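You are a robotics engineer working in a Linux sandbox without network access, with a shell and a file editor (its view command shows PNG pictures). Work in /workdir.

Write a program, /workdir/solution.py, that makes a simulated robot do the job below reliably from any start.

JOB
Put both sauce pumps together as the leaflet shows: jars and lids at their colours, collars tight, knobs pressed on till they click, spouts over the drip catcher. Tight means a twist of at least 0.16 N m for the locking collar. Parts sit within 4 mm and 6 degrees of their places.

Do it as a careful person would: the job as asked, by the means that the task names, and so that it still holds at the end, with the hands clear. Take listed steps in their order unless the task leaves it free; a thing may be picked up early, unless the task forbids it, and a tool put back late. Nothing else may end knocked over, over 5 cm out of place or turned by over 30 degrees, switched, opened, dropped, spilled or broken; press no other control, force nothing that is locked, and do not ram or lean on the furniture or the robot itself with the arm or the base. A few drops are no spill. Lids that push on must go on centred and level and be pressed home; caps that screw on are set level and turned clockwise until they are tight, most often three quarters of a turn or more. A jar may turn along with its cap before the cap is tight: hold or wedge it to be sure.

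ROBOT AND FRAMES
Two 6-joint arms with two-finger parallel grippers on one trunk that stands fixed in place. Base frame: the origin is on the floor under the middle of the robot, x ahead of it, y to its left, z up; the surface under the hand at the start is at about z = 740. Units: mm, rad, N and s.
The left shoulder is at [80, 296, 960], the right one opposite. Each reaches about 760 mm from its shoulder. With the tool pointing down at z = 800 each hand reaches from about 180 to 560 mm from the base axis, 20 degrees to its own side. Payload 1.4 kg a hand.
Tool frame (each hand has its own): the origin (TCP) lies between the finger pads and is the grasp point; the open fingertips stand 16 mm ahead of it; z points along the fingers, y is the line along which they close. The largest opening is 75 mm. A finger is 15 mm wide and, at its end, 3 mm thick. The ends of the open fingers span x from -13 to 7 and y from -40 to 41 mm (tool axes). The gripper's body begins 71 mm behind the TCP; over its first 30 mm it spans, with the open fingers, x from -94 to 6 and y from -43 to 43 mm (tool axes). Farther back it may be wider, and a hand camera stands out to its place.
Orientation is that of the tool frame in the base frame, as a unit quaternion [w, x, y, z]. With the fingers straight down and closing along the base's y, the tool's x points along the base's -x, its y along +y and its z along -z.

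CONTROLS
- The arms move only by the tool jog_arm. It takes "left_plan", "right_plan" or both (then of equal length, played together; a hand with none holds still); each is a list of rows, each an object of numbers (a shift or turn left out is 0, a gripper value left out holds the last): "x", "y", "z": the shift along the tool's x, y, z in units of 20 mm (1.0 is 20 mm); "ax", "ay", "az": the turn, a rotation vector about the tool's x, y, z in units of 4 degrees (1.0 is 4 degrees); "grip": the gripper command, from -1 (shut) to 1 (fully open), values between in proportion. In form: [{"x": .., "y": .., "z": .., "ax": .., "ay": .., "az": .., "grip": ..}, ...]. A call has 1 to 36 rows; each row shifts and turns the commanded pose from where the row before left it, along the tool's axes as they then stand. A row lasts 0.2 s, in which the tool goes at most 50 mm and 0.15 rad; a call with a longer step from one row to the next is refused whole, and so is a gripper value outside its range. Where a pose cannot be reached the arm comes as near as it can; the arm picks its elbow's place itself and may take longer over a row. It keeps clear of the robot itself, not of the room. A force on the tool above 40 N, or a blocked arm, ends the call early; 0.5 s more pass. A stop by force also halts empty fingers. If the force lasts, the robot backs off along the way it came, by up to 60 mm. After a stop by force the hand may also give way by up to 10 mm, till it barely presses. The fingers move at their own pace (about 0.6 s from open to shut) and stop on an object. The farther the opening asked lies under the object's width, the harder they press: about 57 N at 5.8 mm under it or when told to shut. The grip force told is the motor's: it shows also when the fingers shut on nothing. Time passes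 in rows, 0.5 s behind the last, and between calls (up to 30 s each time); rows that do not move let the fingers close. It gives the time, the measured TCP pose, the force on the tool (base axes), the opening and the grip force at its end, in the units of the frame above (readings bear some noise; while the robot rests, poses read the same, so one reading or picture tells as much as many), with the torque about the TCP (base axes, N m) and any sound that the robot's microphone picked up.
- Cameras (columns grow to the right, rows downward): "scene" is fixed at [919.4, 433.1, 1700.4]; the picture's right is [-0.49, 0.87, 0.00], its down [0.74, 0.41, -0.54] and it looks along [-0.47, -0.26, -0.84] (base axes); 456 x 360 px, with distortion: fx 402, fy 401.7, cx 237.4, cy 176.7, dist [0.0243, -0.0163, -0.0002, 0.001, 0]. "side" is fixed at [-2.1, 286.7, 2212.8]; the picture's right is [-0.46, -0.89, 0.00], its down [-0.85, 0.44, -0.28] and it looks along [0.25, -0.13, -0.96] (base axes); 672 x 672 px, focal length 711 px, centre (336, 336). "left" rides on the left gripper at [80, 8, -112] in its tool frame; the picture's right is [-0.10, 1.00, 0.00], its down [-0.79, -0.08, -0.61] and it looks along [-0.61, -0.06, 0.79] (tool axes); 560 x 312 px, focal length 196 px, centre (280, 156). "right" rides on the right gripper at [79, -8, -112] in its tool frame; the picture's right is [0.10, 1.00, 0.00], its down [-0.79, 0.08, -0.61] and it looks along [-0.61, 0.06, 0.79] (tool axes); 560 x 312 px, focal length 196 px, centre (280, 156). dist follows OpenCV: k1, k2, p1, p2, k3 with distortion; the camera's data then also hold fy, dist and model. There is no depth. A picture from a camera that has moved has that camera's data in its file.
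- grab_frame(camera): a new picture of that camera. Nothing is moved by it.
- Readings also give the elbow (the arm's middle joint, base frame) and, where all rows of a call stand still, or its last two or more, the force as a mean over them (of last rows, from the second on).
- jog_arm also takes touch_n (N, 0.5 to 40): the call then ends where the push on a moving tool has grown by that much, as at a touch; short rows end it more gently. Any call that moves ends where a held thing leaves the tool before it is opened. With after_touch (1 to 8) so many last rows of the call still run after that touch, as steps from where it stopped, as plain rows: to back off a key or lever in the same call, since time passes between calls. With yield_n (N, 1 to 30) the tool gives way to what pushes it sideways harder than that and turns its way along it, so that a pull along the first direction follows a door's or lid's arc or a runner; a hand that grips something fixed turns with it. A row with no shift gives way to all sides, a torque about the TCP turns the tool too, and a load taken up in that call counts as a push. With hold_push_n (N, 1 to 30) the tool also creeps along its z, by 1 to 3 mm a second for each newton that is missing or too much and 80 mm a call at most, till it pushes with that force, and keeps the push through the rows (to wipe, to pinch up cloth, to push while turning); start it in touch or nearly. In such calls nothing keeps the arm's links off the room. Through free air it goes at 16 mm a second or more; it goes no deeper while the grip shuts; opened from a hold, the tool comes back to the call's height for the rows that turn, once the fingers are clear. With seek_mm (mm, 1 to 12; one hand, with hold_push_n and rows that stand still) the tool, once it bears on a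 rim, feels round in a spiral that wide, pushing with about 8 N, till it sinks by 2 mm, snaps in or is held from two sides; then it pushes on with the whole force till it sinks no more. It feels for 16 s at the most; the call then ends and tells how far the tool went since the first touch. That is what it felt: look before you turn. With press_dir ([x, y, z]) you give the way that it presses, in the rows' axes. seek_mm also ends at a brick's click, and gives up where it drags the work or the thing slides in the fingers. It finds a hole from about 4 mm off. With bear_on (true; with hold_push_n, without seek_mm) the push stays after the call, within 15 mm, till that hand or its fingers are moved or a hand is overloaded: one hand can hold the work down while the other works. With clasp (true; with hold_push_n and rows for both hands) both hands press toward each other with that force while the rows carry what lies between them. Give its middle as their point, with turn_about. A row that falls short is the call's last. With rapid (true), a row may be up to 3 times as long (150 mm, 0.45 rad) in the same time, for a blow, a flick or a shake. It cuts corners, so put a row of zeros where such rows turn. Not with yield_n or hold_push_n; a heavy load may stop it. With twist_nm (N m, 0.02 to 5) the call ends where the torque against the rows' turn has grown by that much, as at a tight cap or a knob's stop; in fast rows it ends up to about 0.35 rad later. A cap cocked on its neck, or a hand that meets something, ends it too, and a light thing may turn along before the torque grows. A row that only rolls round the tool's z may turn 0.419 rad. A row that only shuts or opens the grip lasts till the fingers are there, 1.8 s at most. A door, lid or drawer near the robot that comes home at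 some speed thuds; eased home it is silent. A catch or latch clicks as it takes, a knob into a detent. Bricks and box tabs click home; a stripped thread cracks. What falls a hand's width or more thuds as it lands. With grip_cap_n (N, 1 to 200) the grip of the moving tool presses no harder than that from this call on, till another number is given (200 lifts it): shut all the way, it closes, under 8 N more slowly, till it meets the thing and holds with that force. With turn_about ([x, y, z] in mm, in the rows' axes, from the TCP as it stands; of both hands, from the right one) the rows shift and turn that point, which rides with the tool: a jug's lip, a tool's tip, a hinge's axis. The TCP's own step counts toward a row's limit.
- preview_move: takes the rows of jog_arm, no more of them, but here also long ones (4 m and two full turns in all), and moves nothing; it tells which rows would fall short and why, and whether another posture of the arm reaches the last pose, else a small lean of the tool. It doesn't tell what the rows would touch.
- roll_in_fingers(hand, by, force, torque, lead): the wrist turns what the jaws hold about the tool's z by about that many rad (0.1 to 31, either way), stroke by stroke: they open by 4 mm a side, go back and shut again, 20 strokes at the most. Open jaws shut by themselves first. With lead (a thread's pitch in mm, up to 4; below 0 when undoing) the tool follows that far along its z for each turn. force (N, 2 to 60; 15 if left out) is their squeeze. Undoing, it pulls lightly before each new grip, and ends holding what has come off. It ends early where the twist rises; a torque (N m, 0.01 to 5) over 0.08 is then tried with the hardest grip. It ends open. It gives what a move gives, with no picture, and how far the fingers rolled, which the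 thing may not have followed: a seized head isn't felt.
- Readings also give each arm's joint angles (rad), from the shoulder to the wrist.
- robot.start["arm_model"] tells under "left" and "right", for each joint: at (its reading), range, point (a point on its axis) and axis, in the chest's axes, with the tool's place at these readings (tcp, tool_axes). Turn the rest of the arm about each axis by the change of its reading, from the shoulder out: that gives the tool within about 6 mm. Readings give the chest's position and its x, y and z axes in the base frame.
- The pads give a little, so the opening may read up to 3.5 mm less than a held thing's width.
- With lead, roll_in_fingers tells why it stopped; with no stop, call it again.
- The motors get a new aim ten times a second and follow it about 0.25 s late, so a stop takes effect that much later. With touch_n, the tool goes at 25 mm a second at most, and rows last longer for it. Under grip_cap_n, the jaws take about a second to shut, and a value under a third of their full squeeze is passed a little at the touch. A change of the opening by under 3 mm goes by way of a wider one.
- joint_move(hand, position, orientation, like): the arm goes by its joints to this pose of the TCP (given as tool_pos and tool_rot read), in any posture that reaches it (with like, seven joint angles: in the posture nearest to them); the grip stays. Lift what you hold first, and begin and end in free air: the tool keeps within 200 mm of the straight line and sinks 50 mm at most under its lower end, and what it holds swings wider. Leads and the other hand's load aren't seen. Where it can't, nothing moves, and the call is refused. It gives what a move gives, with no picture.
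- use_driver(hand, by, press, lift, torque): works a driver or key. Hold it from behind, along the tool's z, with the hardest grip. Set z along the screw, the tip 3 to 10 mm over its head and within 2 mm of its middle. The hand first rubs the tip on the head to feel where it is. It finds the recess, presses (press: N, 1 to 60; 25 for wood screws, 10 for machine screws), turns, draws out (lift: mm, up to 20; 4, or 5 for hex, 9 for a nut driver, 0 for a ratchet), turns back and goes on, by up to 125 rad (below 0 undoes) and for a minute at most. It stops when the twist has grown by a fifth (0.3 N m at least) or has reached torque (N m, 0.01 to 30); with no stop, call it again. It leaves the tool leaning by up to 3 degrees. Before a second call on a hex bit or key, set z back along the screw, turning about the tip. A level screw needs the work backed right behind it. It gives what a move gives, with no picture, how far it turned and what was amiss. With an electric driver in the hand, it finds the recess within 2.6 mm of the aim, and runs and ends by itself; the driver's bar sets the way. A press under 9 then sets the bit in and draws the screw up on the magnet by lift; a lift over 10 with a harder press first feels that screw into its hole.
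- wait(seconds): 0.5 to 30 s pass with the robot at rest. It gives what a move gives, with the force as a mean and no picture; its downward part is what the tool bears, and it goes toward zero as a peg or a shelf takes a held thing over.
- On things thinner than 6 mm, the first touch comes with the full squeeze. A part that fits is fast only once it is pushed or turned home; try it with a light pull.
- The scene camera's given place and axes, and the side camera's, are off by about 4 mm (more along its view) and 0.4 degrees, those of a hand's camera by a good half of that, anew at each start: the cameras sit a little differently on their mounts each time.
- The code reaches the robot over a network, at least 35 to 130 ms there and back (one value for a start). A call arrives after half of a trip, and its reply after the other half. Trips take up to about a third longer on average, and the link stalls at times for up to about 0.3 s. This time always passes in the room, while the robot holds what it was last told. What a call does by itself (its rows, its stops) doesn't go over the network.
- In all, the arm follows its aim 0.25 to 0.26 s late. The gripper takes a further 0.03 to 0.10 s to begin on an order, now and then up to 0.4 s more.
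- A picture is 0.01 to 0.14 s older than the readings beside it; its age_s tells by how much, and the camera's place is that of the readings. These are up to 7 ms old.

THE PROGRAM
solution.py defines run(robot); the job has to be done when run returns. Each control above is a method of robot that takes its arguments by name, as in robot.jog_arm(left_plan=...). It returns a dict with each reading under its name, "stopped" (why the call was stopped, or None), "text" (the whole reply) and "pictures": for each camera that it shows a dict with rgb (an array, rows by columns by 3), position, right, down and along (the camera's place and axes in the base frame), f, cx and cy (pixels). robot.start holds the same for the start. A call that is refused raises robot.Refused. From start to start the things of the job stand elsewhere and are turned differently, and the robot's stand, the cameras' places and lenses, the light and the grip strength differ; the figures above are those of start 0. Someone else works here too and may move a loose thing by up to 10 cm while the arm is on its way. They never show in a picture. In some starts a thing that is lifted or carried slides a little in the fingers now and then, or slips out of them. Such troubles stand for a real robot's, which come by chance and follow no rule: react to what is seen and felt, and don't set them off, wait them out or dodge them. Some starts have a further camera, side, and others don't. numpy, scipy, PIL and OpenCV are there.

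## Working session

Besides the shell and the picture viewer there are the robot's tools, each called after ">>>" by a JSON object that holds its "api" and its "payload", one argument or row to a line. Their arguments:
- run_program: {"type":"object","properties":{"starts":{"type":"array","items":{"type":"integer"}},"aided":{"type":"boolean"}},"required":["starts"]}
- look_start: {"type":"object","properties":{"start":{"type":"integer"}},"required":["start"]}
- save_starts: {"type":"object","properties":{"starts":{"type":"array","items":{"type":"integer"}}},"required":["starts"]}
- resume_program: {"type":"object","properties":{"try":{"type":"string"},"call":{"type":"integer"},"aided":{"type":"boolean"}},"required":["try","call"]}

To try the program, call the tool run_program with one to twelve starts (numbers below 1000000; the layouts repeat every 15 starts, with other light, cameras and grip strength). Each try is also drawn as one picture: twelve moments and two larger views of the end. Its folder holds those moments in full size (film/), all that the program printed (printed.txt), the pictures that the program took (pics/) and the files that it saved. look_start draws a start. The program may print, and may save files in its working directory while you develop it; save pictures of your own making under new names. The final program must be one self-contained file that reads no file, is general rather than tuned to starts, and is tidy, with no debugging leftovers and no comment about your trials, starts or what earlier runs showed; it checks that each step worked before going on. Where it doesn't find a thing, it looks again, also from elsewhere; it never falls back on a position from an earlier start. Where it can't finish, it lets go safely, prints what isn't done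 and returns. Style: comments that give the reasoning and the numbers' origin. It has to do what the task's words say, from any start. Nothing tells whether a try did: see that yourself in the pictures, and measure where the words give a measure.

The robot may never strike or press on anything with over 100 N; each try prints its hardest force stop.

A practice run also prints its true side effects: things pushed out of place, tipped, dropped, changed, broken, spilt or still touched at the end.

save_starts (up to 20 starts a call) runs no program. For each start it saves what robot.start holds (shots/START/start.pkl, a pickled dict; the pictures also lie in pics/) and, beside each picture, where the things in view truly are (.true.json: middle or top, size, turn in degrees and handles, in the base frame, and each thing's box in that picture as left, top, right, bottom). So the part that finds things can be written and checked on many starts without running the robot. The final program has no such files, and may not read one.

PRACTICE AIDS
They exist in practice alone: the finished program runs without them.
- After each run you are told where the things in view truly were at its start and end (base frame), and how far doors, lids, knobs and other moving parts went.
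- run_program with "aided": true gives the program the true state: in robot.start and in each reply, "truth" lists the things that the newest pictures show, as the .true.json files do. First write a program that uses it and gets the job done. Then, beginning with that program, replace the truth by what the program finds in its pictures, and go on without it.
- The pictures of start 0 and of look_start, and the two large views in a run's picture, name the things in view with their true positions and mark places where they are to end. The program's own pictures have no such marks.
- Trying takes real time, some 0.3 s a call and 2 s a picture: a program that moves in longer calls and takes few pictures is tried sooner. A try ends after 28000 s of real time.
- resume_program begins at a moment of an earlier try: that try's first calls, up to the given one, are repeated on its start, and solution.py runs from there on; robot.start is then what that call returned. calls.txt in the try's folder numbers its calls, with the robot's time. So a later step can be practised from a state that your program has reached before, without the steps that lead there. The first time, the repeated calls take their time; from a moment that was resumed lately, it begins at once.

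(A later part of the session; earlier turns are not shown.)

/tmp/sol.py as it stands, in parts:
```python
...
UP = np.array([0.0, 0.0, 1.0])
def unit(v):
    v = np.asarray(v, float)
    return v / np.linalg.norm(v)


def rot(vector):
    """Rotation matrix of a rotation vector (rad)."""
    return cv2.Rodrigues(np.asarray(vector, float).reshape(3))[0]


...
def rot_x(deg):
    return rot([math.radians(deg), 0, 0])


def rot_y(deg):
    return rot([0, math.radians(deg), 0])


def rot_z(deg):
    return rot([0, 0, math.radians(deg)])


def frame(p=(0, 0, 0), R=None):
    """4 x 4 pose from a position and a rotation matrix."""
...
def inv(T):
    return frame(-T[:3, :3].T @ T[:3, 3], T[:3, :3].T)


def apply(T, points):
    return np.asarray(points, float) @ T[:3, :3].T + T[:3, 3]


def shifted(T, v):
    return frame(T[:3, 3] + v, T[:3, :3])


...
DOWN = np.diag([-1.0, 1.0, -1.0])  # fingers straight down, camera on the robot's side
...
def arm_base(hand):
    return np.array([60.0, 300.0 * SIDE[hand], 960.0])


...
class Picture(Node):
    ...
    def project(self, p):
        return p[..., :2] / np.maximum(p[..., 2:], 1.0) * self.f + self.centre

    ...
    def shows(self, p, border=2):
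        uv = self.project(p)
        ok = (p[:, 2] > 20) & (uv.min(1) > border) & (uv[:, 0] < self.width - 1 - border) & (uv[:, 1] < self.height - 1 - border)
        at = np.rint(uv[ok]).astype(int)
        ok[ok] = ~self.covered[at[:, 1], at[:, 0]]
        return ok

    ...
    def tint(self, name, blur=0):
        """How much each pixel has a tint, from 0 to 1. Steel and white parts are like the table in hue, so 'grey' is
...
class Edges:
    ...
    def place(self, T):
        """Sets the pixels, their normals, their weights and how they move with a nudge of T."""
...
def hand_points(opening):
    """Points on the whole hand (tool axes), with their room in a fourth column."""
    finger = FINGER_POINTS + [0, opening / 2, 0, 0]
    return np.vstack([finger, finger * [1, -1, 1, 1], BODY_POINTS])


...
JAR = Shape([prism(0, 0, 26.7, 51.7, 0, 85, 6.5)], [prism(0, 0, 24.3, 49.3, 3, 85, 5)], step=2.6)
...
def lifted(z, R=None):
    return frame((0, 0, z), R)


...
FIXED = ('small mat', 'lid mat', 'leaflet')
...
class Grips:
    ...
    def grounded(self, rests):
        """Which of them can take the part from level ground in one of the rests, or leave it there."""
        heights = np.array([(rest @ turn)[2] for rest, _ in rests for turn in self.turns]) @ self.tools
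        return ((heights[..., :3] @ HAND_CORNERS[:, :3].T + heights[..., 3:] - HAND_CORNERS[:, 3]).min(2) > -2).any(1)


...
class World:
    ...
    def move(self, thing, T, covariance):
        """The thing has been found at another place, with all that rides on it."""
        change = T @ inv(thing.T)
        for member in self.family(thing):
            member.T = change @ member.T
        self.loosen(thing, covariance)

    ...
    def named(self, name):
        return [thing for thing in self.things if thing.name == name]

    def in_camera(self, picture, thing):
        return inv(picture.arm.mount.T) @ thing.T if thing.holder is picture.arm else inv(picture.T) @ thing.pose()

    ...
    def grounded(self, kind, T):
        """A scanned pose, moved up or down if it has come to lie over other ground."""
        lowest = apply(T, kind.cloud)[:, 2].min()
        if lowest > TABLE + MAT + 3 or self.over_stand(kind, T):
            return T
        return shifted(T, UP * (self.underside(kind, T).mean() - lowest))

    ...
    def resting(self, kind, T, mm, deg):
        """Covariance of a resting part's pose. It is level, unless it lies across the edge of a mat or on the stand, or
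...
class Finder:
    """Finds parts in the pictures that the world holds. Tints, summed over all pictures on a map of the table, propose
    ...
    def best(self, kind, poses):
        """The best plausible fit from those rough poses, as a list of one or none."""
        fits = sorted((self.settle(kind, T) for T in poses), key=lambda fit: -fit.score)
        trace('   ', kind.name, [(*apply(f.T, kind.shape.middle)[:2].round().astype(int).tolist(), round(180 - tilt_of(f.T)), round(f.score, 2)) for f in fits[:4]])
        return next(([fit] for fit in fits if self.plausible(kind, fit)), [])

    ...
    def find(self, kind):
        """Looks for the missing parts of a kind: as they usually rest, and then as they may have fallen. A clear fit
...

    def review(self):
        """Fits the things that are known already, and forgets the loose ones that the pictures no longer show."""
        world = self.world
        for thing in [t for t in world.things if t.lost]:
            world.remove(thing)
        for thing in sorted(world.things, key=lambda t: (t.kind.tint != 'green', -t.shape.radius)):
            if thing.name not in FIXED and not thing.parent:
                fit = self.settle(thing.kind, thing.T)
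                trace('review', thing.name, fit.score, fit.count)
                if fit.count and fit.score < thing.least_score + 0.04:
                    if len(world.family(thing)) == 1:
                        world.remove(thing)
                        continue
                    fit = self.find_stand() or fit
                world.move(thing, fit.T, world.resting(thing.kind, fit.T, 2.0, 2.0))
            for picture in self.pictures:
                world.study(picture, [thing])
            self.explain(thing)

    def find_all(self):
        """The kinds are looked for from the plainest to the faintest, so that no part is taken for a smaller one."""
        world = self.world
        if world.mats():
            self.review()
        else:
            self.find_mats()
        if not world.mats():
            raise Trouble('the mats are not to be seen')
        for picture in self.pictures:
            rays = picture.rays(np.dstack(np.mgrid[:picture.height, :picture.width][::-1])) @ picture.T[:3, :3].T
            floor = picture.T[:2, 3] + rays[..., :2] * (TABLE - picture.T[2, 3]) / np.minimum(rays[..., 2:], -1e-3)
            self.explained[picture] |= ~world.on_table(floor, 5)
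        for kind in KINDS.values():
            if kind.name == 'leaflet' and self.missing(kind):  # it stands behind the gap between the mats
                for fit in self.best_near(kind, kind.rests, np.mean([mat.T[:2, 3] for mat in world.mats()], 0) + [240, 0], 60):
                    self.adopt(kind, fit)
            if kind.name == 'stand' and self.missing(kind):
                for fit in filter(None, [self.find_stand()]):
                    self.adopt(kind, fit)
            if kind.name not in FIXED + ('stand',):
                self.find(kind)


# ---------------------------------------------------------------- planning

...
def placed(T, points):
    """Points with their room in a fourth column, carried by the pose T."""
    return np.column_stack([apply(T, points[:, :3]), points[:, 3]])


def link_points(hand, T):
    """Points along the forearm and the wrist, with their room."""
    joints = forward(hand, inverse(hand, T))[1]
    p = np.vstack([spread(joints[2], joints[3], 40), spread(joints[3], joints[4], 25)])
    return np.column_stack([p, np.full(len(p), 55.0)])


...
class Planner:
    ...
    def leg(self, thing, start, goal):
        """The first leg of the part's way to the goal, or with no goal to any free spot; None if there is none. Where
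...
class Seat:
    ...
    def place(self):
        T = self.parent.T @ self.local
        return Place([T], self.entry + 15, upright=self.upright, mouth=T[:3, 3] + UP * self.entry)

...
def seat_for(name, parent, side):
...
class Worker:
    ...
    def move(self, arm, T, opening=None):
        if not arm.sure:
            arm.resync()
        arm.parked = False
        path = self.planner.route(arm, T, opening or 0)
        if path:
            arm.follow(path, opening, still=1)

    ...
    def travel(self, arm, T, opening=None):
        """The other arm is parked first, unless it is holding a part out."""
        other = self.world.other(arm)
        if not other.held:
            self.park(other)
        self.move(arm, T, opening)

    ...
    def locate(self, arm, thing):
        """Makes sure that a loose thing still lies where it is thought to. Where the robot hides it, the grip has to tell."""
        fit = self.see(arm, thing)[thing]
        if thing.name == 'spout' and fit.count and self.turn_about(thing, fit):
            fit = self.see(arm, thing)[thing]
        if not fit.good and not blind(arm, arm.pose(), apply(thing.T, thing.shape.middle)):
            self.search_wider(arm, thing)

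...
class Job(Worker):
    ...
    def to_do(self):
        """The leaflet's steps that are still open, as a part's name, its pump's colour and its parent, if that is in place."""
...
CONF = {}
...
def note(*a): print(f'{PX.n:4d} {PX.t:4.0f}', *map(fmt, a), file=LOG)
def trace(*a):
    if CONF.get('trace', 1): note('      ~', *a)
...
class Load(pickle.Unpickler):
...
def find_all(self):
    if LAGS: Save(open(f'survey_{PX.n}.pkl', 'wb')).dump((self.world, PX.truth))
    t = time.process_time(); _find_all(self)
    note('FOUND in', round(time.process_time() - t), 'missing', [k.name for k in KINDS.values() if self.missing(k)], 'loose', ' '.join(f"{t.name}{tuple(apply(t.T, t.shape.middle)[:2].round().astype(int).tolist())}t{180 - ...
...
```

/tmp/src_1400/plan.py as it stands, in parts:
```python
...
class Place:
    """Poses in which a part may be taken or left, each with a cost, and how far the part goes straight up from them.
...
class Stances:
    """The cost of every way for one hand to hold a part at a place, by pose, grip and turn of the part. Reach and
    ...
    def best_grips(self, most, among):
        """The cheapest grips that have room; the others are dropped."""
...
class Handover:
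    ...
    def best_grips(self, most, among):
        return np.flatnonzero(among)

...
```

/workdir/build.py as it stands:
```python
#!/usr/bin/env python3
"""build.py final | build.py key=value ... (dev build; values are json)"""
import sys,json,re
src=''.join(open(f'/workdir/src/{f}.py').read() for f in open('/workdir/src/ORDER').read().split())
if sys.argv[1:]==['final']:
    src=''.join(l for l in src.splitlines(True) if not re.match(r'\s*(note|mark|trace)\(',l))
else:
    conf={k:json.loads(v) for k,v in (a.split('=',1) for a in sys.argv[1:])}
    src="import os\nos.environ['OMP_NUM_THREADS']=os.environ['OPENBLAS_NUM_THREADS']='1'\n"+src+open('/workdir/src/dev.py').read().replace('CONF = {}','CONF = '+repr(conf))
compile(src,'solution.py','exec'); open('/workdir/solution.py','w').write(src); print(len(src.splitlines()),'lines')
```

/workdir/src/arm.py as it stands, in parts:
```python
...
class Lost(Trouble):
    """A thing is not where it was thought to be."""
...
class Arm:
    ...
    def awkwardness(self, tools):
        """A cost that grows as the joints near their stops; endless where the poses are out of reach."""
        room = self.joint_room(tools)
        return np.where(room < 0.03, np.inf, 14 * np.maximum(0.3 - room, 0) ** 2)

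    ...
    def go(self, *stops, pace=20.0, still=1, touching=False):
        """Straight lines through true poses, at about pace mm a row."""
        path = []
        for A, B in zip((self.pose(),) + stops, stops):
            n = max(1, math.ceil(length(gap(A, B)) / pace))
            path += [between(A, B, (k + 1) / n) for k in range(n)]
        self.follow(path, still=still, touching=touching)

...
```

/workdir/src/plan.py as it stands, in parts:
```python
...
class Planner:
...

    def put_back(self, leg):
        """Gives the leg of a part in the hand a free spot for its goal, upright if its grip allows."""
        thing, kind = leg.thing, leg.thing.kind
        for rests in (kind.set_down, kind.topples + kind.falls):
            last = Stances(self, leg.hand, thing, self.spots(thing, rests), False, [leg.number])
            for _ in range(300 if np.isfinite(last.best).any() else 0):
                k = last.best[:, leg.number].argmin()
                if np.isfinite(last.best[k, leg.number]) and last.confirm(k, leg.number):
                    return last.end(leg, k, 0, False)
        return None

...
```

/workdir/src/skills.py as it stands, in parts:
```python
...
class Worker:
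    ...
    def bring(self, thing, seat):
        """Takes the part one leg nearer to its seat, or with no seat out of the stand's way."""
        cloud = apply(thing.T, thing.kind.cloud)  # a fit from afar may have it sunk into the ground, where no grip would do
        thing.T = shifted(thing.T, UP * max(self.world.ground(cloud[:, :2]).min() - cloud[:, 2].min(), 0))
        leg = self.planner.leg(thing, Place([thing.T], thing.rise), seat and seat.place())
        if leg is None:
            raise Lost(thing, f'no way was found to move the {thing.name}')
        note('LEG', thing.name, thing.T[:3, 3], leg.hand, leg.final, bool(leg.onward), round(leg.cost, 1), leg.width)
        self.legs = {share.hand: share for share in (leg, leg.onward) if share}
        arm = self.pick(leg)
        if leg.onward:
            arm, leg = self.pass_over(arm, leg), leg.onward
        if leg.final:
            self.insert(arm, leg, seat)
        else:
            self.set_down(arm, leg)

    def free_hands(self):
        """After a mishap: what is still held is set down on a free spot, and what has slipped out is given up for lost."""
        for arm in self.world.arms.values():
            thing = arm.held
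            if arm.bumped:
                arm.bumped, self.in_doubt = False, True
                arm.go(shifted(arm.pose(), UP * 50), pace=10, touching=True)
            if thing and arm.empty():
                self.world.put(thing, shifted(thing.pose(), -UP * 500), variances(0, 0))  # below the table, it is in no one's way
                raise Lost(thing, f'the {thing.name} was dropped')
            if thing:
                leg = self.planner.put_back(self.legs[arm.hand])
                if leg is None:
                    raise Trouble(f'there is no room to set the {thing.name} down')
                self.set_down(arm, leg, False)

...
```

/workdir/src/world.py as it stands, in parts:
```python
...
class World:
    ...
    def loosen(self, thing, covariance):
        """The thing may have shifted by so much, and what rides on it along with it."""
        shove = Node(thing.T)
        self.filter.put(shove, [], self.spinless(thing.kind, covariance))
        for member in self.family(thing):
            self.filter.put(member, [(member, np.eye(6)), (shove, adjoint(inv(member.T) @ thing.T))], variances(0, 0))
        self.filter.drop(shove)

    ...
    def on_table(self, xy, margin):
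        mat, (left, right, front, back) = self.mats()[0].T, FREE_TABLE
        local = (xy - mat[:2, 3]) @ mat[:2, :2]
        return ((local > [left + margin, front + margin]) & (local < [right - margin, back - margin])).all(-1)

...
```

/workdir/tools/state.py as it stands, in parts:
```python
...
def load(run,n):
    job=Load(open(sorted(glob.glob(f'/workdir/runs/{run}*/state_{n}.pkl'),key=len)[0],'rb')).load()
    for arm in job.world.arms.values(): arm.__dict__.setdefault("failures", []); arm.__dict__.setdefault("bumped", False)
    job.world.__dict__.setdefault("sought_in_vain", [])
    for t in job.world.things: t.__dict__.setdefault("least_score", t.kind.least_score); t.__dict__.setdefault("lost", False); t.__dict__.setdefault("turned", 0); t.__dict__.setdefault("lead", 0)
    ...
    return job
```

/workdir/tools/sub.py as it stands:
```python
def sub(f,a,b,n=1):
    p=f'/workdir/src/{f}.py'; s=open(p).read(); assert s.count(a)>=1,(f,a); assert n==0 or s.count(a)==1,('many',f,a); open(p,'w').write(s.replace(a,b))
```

```bash
cd /workdir/tools; cat > jar5.py <<'EOF'
from state import *
job=load('044_start106',int(sys.argv[1])); w=job.world; P=job.planner
part=w.named('yellow jar')[0]
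for flip in (0,1):
    if flip: part.T=part.T@frame((0,0,85),rot_x(180))
    for P.slack in (0,9):
        a=Stances(P,'left',part,Place([part.T],part.rise),True)
        g=a.grips; low=g.grounded([(lifted(26.7,rot_y(90)),360)])
        fin=np.flatnonzero(np.isfinite(a.best[0])); ok=a.best_grips(60,True)
        print(flip,P.slack,'grounded',low.sum(),'reach',len(fin),'room',len(ok),[(int(k),(10*g.tools[k][:3,2]).round().tolist(),g.tools[k][:3,3].round().tolist()) for k in ok[:6]])
print([(int(k),round(math.degrees(math.acos(-g.tools[k][2,2])))) for k in np.flatnonzero(low)][:60])
EOF
timeout 60 python3 -u jar5.py 262 | cut -c1-700; sed -n 60,152p ../src/plan.py
```

```text
0 0 grounded 56 reach 8 room 6 [(200, [-8.0, 0.0, -5.0], [-3.0, -50.0, 83.0]), (218, [-8.0, 0.0, -5.0], [4.0, -50.0, 83.0]), (258, [8.0, 0.0, -5.0], [-4.0, 50.0, 83.0]), (281, [8.0, 0.0, -5.0], [3.0, 50.0, 83.0]), (219, [-8.0, 0.0, -7.0], [3.0, -50.0, 84.0]), (259, [8.0, 0.0, -7.0], [-3.0, 50.0, 84.0])]
0 9 grounded 56 reach 8 room 6 [(200, [-8.0, 0.0, -5.0], [-3.0, -50.0, 83.0]), (218, [-8.0, 0.0, -5.0], [4.0, -50.0, 83.0]), (258, [8.0, 0.0, -5.0], [-4.0, 50.0, 83.0]), (281, [8.0, 0.0, -5.0], [3.0, 50.0, 83.0]), (219, [-8.0, 0.0, -7.0], [3.0, -50.0, 84.0]), (259, [8.0, 0.0, -7.0], [-3.0, 50.0, 84.0])]
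1 0 grounded 56 reach 0 room 0 []
1 9 grounded 56 reach 0 room 0 []
[(136, 57), (137, 49), (138, 41), (139, 33), (140, 25), (141, 16), (142, 8), (143, 0), (144, 8), (145, 16), (146, 25), (147, 57), (148, 49), (149, 41), (150, 33), (151, 25), (152, 16), (153, 8), (154, 0), (155, 8), (156, 16), (157, 25), (158, 57), (159, 49), (160, 41), (161, 33), (162, 25), (163, 16), (164, 8), (165, 0), (166, 8), (167, 16), (168, 25), (169, 57), (170, 49), (171, 41), (172, 33), (173, 25), (174, 16), (175, 8), (176, 0), (177, 8), (178, 16), (179, 25), (200, 57), (207, 57), (218, 57), (219, 49), (234, 57), (235, 49), (242, 57), (243, 49), (258, 57), (259, 49), (274, 57), (281, 57)]

class Leg:
    """One hand's share of a part's way: it takes the part with one of its kind's grips, and leaves it at the goal or
    there passes it to the hand of the onward leg. The turns are those that leave the part as it is."""

    def __init__(self, hand, thing, grips, number):
        self.hand, self.thing, self.number = hand, thing, number
        self.grip, self.width, self.opening = grips.tools[number], grips.widths[number], grips.openings[number]
        self.first_turn = self.last_turn = LEVEL
        self.rise, self.goal, self.final, self.onward, self.cost = 0.0, None, False, None, 0.0


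class Stances:
    """The cost of every way for one hand to hold a part at a place, by pose, grip and turn of the part. Reach and
    ground are rated for all at once; the room among the things is checked only for those that come into question."""

    def __init__(self, planner, hand, thing, place, taking, chosen=None):
        self.planner, self.hand, self.thing, self.place, self.taking = planner, hand, thing, place, taking
        grips, arm = planner.grips[thing.name], planner.world.arms[hand]
        self.grips = grips
        self.cost = np.full((len(place.poses), len(grips.tools), len(grips.turns)), np.inf, np.float32)
        chosen = np.arange(len(grips.tools)) if chosen is None else chosen
        relative = grips.turns @ grips.tools[chosen, None]
        for k, pose in enumerate(place.poses):
            tools = pose @ relative
            tilt = tilt_of(tools)
            lowest = (tools[..., 2, :3] @ HAND_CORNERS[:, :3].T - HAND_CORNERS[:, 3]).min(-1) + tools[..., 2, 3]
            ok = (tilt < (4 if place.upright else 70)) & (lowest > TABLE - TOUCH)
            ok[ok] = lowest[ok] > planner.world.ground(tools[ok][:, :2, 3]) - TOUCH
            if ok.any() and pose[0, 3] < 330:
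                p = np.einsum('nij,mj->nmi', tools[ok][:, :3, :3], BODY_POINTS[::7, :3]) + tools[ok][:, None, :3, 3]
                ok[ok] = (prism_distance(ROBOT, p.reshape(-1, 3)).reshape(len(p), -1) - 0.65 * BODY_POINTS[::7, 3]).min(1) > -planner.slack
            if ok.any():
                ends = np.array([tools[ok]] * 3)
                ends[1, :, 2, 3] += place.rise
                ends[2, :, :3, 3] -= BACK * ends[2, :, :3, 2]
                cost = np.full(ok.shape, np.inf)
                cost[ok] = (arm.awkwardness(ends).max(0) + (tilt[ok] / 45) ** 2 + place.costs[k] + arm.dislike(ends[0])
                            + [0.5, 4.0] @ blind(arm, ends[::2], apply(pose, thing.shape.middle)))
                if place.mouth is not None:
                    cost[ok] += 6.0 * blind(arm, ends[1], place.mouth)
                self.cost[k, chosen] = cost
        self.best = self.cost.min(2)
        self.checked = {}  # with the opening that has room

    def turn(self, k, grip):
        return self.grips.turns[self.cost[k, grip].argmin()]

    def crowding(self, clouds, as_read):
        """A cost for too little room."""
        free, ground = self.planner.room(np.vstack(clouds), [self.thing], as_read)
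        return np.inf if min(free + self.planner.slack, ground + TOUCH) < 0 else (max(8 - free, 0) / 8) ** 2 + 0.2 * max(-ground, 0)

    def confirm(self, k, grip):
        """Whether the best turn for this pose and grip has been checked already; if not, that is done now."""
        index = k, grip, self.cost[k, grip].argmin()
        if index in self.checked:
            return True
        self.checked[index] = None
        T, width = self.place.poses[k] @ self.turn(k, grip) @ self.grips.tools[grip], self.grips.widths[grip]
        shut, as_read = hand_points(max(width - 2, 0)), self.planner.world.arms[self.hand].as_read(T)
        carrying = [placed(shifted(T, UP * up), shut) for up in np.linspace(0, self.place.rise, 2 + int(self.place.rise / 30))]
        cost = self.crowding(carrying + [link_points(self.hand, T)], as_read)
        if np.isfinite(cost):
            # A part is taken with the fingers well open, or else as narrow as they are for letting go.
            choices = [(self.grips.openings[grip], 0.0), (width + LOOSE + 1, 0.7)] if self.taking else [(width + LOOSE, 0.0)]
            ways = [T @ lifted(-back) for back in (0, 20, BACK)]
            options = [(max(cost, self.crowding([placed(U, hand_points(opening)) for U in ways], as_read)) + extra, opening)
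                       for opening, extra in choices]
            cost, self.checked[index] = min(options)
        self.cost[index] += cost
        self.best[k, grip] = self.cost[k, grip].min()
        return False

    def best_grips(self, most, among):
        """The cheapest grips that have room; the others are dropped."""
        found = []
        for _ in range(12 * most):
            cost = np.where(among, self.best + self.grips.costs, np.inf)
            cost[:, found] = np.inf
            k, grip = np.unravel_index(cost.argmin(), cost.shape)
            if len(found) == most or np.isinf(cost[k, grip]):
                break
            if self.confirm(k, grip):
                found.append(grip)
        self.cost[:, np.setdiff1d(np.arange(len(self.grips.costs)), found)] = np.inf
        self.best = self.cost.min(2)
        return np.array(found, int)

    def begin(self, grip):
        leg = Leg(self.hand, self.thing, self.grips, grip)
        leg.first_turn, leg.rise, leg.opening = self.turn(0, grip), self.place.rise, self.checked[0, grip, self.cost[0, grip].argmin()]
        return leg
```

```bash
cd /workdir/tools; python3 - <<'EOF'
from sub import sub
sub('find','''    def review(self):
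''','''    def orient_jar(self, jar):
        """A jar on its side has much the same outline from both ends, but its white labels lie 55 to 68 mm above its
        bottom. If they show at the other end, it is taken the other way round."""
        votes = []
        for side, picture in itertools.product((-1, 1), self.pictures):
            C = self.world.in_camera(picture, jar)
            p = apply(C, np.array([(x, side * 51.7, z) for z in (59, 64, 21, 26) for x in (-10, -5, 0, 5, 10)]))
            if side * unit(inv(C)[:3, 3])[1] > 0.4 and picture.shows(p).all():
                u, v = np.rint(picture.project(p)).astype(int).T
                votes.append(picture.tint(jar.kind.tint)[v, u].reshape(2, -1).mean(1) @ [-1, 1])
        trace('label', votes)
        if sum(votes) < -0.4:
            middle = apply(jar.T, jar.shape.middle)
            T = frame(middle, rot_z(180)) @ frame(-middle) @ jar.T
            self.world.move(jar, T, self.world.resting(jar.kind, T, 2.0, 2.0))

    def review(self):
''')
sub('find','''            if kind.name not in FIXED + ('stand',):
                self.find(kind)
''','''            if kind.name not in FIXED + ('stand',):
                self.find(kind)
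        for jar in [t for t in world.things if t.shape is JAR and abs(t.T[2, 2]) < 0.5]:
            self.orient_jar(jar)
''')
EOF
cat > jar6.py <<'EOF'
from state import *
for n in sys.argv[1:]:
    W,truth=Load(open(f'/workdir/runs/044_start106/survey_{n}.pkl','rb')).load()
    _o=Finder.orient_jar
    def o(s,j):
        CONF['trace']=1; a=j.T[:3,2]*10; _o(s,j); b=j.T[:3,2]*10; _o(s,j); print(n,a,b,j.T[:3,2]*10,apply(j.T,j.shape.middle)); CONF['trace']=0
    Finder.orient_jar=o; CONF['trace']=0
    Finder(W).find_all(); Finder.orient_jar=_o
EOF
(timeout 60 python3 -u jar6.py 225 399 | cut -c1-200 &  timeout 60 python3 -u jar6.py 262 312 | cut -c1-200; wait) | grep -v FOUND
```

```text
   0    0       ~ label [np.float64(-0.9679874405264854), np.float64(-1.0), np.float64(-1.0), np.float64(-1.0)]
   0    0       ~ label [np.float64(0.9555332288146019), np.float64(1.0), np.float64(1.0), np.float64(1.0)]
262 [-6.5  7.6  0.1] [ 6.5 -7.6  0.1] [ 6.5 -7.6  0.1] [486.2 575.5 775.9]
   0    0       ~ label [np.float64(-1.0), np.float64(-1.0), np.float64(-1.0), np.float64(-1.0), np.float64(-1.0)]
   0    0       ~ label [np.float64(0.9945492749102414), np.float64(1.0), np.float64(1.0), np.float64(1.0), np.float64(1.0)]
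312 [-6.3  7.8  0.1] [ 6.3 -7.8  0.1] [ 6.3 -7.8  0.1] [539.6 567.6 774.6]
   0    0       ~ label [np.float64(0.9032402485609055), np.float64(0.9695473313331604), np.float64(1.0), np.float64(1.0), np.float64(1.0), np.float64(1.0), np.float64(1.0)]
   0    0       ~ label [np.float64(0.9032402485609055), np.float64(0.9695473313331604), np.float64(1.0), np.float64(1.0), np.float64(1.0), np.float64(1.0), np.float64(1.0)]
225 [ 6.5 -7.6 -0.1] [ 6.5 -7.6 -0.1] [ 6.5 -7.6 -0.1] [486.5 576.4 774.4]
   0    0       ~ label [np.float64(-1.0), np.float64(-1.0), np.float64(-1.0), np.float64(-1.0), np.float64(-1.0), np.float64(-1.0), np.float64(-1.0)]
   0    0       ~ label [np.float64(0.8700338900089264), np.float64(1.0), np.float64(1.0), np.float64(1.0), np.float64(1.0), np.float64(1.0), np.float64(1.0)]
399 [-7.1  7.1  0.1] [ 7.1 -7.1  0.1] [ 7.1 -7.1  0.1] [550.7 560.4 774.3]
```

```bash
cd /workdir; cp -r src /tmp/src_1517; grep -n "    def go\b" -A22 src/arm.py | cut -c1-170; grep -n "def on_table" -A8 src/world.py | cut -c1-170; cd tools; python3 - <<'EOF'
from sub import sub
sub('plan','''    def put_back(self, leg):
''','''    def push_round(self, jar):
        """The arm and the tool poses for a push at one corner of a jar on its side, which turns its mouth about 30
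        degrees toward that arm. Of the four corners, one with room is chosen, best one that brings the jar nearer."""
        middle = apply(jar.T, jar.shape.middle)
        arm, cloud = self.world.arms['left' if middle[1] > 0 else 'right'], apply(jar.T, jar.kind.cloud) - middle
        mouth, home = unit(jar.T[:3, 2] * [1, 1, 0]), unit((arm_base(arm.hand) - middle) * [1, 1, 0])
        best = (np.inf, None)
        for quarter, roll, tilt in itertools.product(range(0, 360, 90), (0, 180), (0, 12, 24)):
            out = rot_z(quarter) @ mouth
            along = np.sign(np.cross(mouth, home)[2]) * np.cross(UP, out)
            corner = middle + out * (cloud @ out).max() + along * ((cloud @ along).max() - 16) + 14 * UP
            R = rot(np.cross(UP, home) * math.radians(tilt)) @ rot_z(math.degrees(math.atan2(out[1], out[0])) + roll) @ DOWN
            end = corner - 48 * out + 18 * along  # the corner swings aside as it gives way
            poses = np.array([frame(p, R) for p in (corner + 32 * out + 70 * UP, corner + 32 * out, end, end + 25 * out, end + 25 * out + 70 * UP)])
            hand = [np.vstack([placed(T, hand_points(0)), link_points(arm.hand, T)]) for T in poses]
            room = min(self.room(np.vstack(hand[:2]))[0], self.room(np.vstack(hand), [jar])[0])
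            ahead = self.room(np.array([(*(middle - 35 * out), 60)]), [jar])[0]
            if room > 6 and ahead > -10 and self.world.on_table((middle - 35 * out)[None, :2], 50).all():
                cost = arm.awkwardness(poses).max() + out @ home - (room + ahead) / 20
                best = min(best, (cost, poses), key=lambda option: option[0])
        return arm, best[1]

    def put_back(self, leg):
''')
sub('skills','''        if leg is None:
            raise Lost(thing, f'no way was found to move the {thing.name}')
''','''        if leg is None:
            if thing.shape is JAR and abs(thing.T[2, 2]) < 0.5:
                self.swing_jar(thing)
            raise Lost(thing, f'no way was found to move the {thing.name}')
''')
sub('skills','''    def free_hands(self):
''','''    def swing_jar(self, jar):
        """A jar on its side can only be pinched at its mouth. If that faces away, the jar is first pushed round."""
        arm, poses = self.planner.push_round(jar)
        if poses is not None:
            note('LEG push', poses[1][:3, 3], poses[2][:3, 3])
            arm.sure, planned = False, jar.T
            self.travel(arm, poses[0], 0)
            self.world.loosen(jar, self.world.resting(jar.kind, jar.T, 3, 3))
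            self.locate(arm, jar)
            self.in_doubt = True
            arm.go(*(shifted(T, (jar.T - planned)[:3, 3] * [1, 1, 0]) for T in poses), pace=10, touching=True)

    def free_hands(self):
''')
EOF
cat > jar7.py <<'EOF'
from state import *
job=load('044_start106',225); w=job.world; P=job.planner
part=w.named('yellow jar')[0]; print(apply(part.T,part.shape.middle),part.T[:3,2]*10)
t=time.time(); arm,poses=P.push_round(part); print(arm.hand,poses is not None and (poses[:,:3,3],poses[0,:3,:3]*10),time.time()-t)
EOF
timeout 60 python3 jar7.py
```

```text
182:    def go(self, *stops, pace=20.0, still=1, touching=False):
183-        """Straight lines through true poses, at about pace mm a row."""
184-        path = []
185-        for A, B in zip((self.pose(),) + stops, stops):
186-            n = max(1, math.ceil(length(gap(A, B)) / pace))
187-            path += [between(A, B, (k + 1) / n) for k in range(n)]
188-        self.follow(path, still=still, touching=touching)
189-
190-    def miss(self, T, point=(0, 0, 0)):
191-        """How far (room axes) a point of the tool is from where it would be at the pose T."""
192-        return apply(self.pose(), point) - apply(T, point)
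193-
194-    def settle(self, T, within, point=(0, 0, 0), tries=4):
195-        """Creeps up on the pose T till the point (tool axes) is within so many mm along each of the room's axes.
196-        Reversals are made a little short, since a joint is easy to move on, and hard to take back."""
197-        for _ in range(tries):
198-            if np.linalg.norm(self.miss(T, point) / within) < 1 and np.linalg.norm(gap(self.pose(), T)[3:]) < 0.015:
199-                return
200-            self.follow([T], share=0.8, still=2)
201-
202-    def feel_round(self, shift, widest):
203-        """Leads the command round a level spiral, 6 mm (about 2.5 N) below where the tool rests. The soft arm follows
204-        it by a few millimetres, and what it holds drops into any hole that it passes over."""
183:    def on_table(self, xy, margin):
184-        mat, (left, right, front, back) = self.mats()[0].T, FREE_TABLE
185-        local = (xy - mat[:2, 3]) @ mat[:2, :2]
186-        return ((local > [left + margin, front + margin]) & (local < [right - margin, back - margin])).all(-1)
187-
188-    def underside(self, kind, T):
189-        """The ground's heights under the part's lowest points."""
190-        p = apply(T, kind.cloud)
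191-        return self.ground(p[p[:, 2] < p[:, 2].min() + 6, :2])
[486.5 576.4 774.4] [ 6.5 -7.6 -0.1]
left (array([[507.6, 496.1, 858.4],
       [507.6, 496.1, 788.4],
       [442.2, 545.6, 788.4],
       [458.3, 526.5, 788.4],
       [458.3, 526.5, 858.4]]), array([[-6.4,  7.4,  1.7],
       [ 7.6,  6.3,  1.1],
       [-0.3,  2.1, -9.8]])) 0.15828466415405273
```

```bash
cd /workdir; ./build.py calls=700 minutes=7 trace=0 stop=3 'resume=["044_start106",225]'
```

```text
3036 lines
```

>>> {"api": "resume_program", "payload": {
  "try": "044_start106",
  "call": 225
}}

```text
start 106: the program ran to its end; ended at 480 s after 78 calls; force stops 0; side effects: none; picture: runs/045_start106/film.png
truly, at the start (base frame, mm): pump stand middle [558.0, 174.0, 766.0], turned -89.0 degrees; drip catcher middle [377.0, 505.0, 757.0], turned -90.0 degrees; red sauce jar middle [489.0, 528.0, 790.0], turned -19.0 degrees; pump body middle [620.0, 633.0, 797.0], turned 38.0 degrees; red jar lid middle [420.0, 345.0, 764.0], turned -90.0 degrees; valve ball middle [365.0, 114.0, 747.0], turned -93.0 degrees; pump spring middle [360.0, 152.0, 762.0], turned -72.0 degrees; pump plunger middle [600.0, -5.0, 792.0], turned -90.0 degrees; pump spout middle [566.0, -183.0, 756.0], turned 14.0 degrees; yellow sauce jar middle [485.0, 676.0, 782.0], turned 142.0 degrees; pump body middle [671.0, 499.0, 796.0], turned -4.0 degrees; yellow jar lid middle [563.0, 345.0, 764.0], turned -90.0 degrees; valve ball middle [467.0, -23.0, 755.0], turned -2.0 degrees; pump spring middle [495.0, -90.0, 770.0], turned 102.0 degrees; pump plunger middle [600.0, -75.0, 792.0], turned -90.0 degrees; pump spout middle [617.0, -327.0, 748.0], turned 175.0 degrees
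truly, at the end (base frame, mm): pump stand middle [400.0, 164.0, 766.0], turned -87.0 degrees; drip catcher middle [341.0, 159.0, 756.0], turned -87.0 degrees; red sauce jar middle [428.0, 215.0, 790.0], turned -86.0 degrees; pump body middle [620.0, 633.0, 797.0], turned 38.0 degrees; red jar lid middle [420.0, 345.0, 764.0], turned -90.0 degrees; valve ball middle [391.0, -31.0, 755.0], turned 67.0 degrees; pump spring middle [507.0, 420.0, 770.0], turned -171.0 degrees; pump plunger middle [600.0, -5.0, 792.0], turned -90.0 degrees; pump spout middle [566.0, -183.0, 756.0], turned 14.0 degrees; yellow sauce jar middle [472.0, 603.0, 775.0], turned 90.0 degrees; pump body middle [671.0, 499.0, 796.0], turned -4.0 degrees; yellow jar lid middle [563.0, 345.0, 764.0], turned -90.0 degrees; valve ball middle [467.0, -23.0, 755.0], turned -2.0 degrees; pump spring middle [495.0, -90.0, 770.0], turned 102.0 degrees; pump plunger middle [600.0, -75.0, 792.0], turned -90.0 degrees; pump spout middle [617.0, -327.0, 748.0], turned 175.0 degrees
```

```bash
cd /workdir; R=$(ls -d runs/045*); grep -vE 'MARK' $R/log.txt | sed -E 's/loose.*(yellowjar[^ ]*).*/\1/' | cut -c1-170 | head -90
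```

```text
 262  394 FOUND in 12 missing [] yellowjar(486,575)t89
 262  394 LEG push [507.2 495.2 790. ] [441.8 544.6 790. ]
 266  429    fit lid mat:0.39/118/s0.9 yellow jar:0.91/94/s0.3
 267  436 TROUBLE no way was found to move the yellow jar 
 303  480 FOUND in 12 missing [] yellowjar(475,603)t97
 303  480 LEG push [464.6 517.3 789.3] [422.8 587.9 789.3]
 304  480 YAWS stand -86.7 red jar -86.8 catcher -86.8
 304  480 END cpu 157 MB 366
```

```bash
cd /workdir/tools; cat > jar8.py <<'EOF'
from state import *
job=load('045_start106',303); w=job.world; P=job.planner
part=w.named('yellow jar')[0]; mid=apply(part.T,part.shape.middle); T0_=w.grounded(part.kind,part.T)
print(part.T[:3,:3]*10, mid)
name,colour,parent=job.to_do()[0]; seat=seat_for(name,parent,-w.red_side)
for a in map(float,sys.argv[1:]):
    R=rot_z(a)@rot_z(-90)@rot_y(90); part.T=frame(np.array([*(mid[:2]+np.array([-20,20])*(a!=0)),774.8])-R@part.shape.middle,R)
    s=Stances(P,'left',part,Place([part.T],part.rise),True)
    print(a,'reach',np.isfinite(s.best).sum(),'room',len(s.best_grips(60,True)))
t=time.time(); leg=P.leg(part,Place([part.T],part.rise),seat.place()); print(a,leg and (leg.hand,leg.final,bool(leg.onward),leg.cost,leg.goal[:3,3],leg.goal[:3,:3]*10,P.slack),time.time()-t)
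EOF
(timeout 45 python3 -u jar8.py 0 -20 -40 > /tmp/a.txt 2>&1 & timeout 45 python3 -u jar8.py -100 -60 -80 > /tmp/b.txt 2>&1; wait); cat /tmp/a.txt; tail -n +4 /tmp/b.txt
```

```text
[[ 0.1  9.5  3.1]
 [ 1.4  3.  -9.4]
 [-9.9  0.5 -1.3]] [475.4 602.7 775.3]
0.0 reach 12 room 12
-20.0 reach 0 room 0
-40.0 reach 0 room 0
-100.0 reach 10 room 10
-60.0 reach 0 room 0
-80.0 reach 0 room 0
```

```bash
cd /workdir/tools; python3 - <<'EOF'
from sub import sub
sub('plan','''        """The arm and the tool poses for a push at one corner of a jar on its side, which turns its mouth about 30
        degrees toward that arm. Of the four corners, one with room is chosen, best one that brings the jar nearer."""
''','''        """The arm and the tool poses for a push at one corner of a jar on its side, which turns it by 30 to 40 degrees.
        The wrist leans far enough for a pinch only where the mouth faces some 65 degrees to one side of the arm. Of the
        four corners, one with room is chosen, best one that brings the jar nearer."""
''')
sub('plan','''        best = (np.inf, None)
        for quarter, roll''','''        sense, best = math.copysign(1, np.cross(mouth, home)[2] * (math.cos(math.radians(65)) - mouth @ home)), (np.inf, None)
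        for quarter, roll''')
sub('plan',"along = np.sign(np.cross(mouth, home)[2]) * np.cross(UP, out)","along = sense * np.cross(UP, out)")
EOF
timeout 30 python3 jar7.py | head -4; cd ..; ./build.py final; grep -cE '^\s*(note|mark|trace)\(' solution.py; grep -nE "open\(|pickle|truth" solution.py | head; cp solution.py /tmp/final_1529.py
```

```text
[486.5 576.4 774.4] [ 6.5 -7.6 -0.1]
left (array([[507.6, 496.1, 858.4],
       [507.6, 496.1, 788.4],
       [442.2, 545.6, 788.4],
2893 lines
0
```

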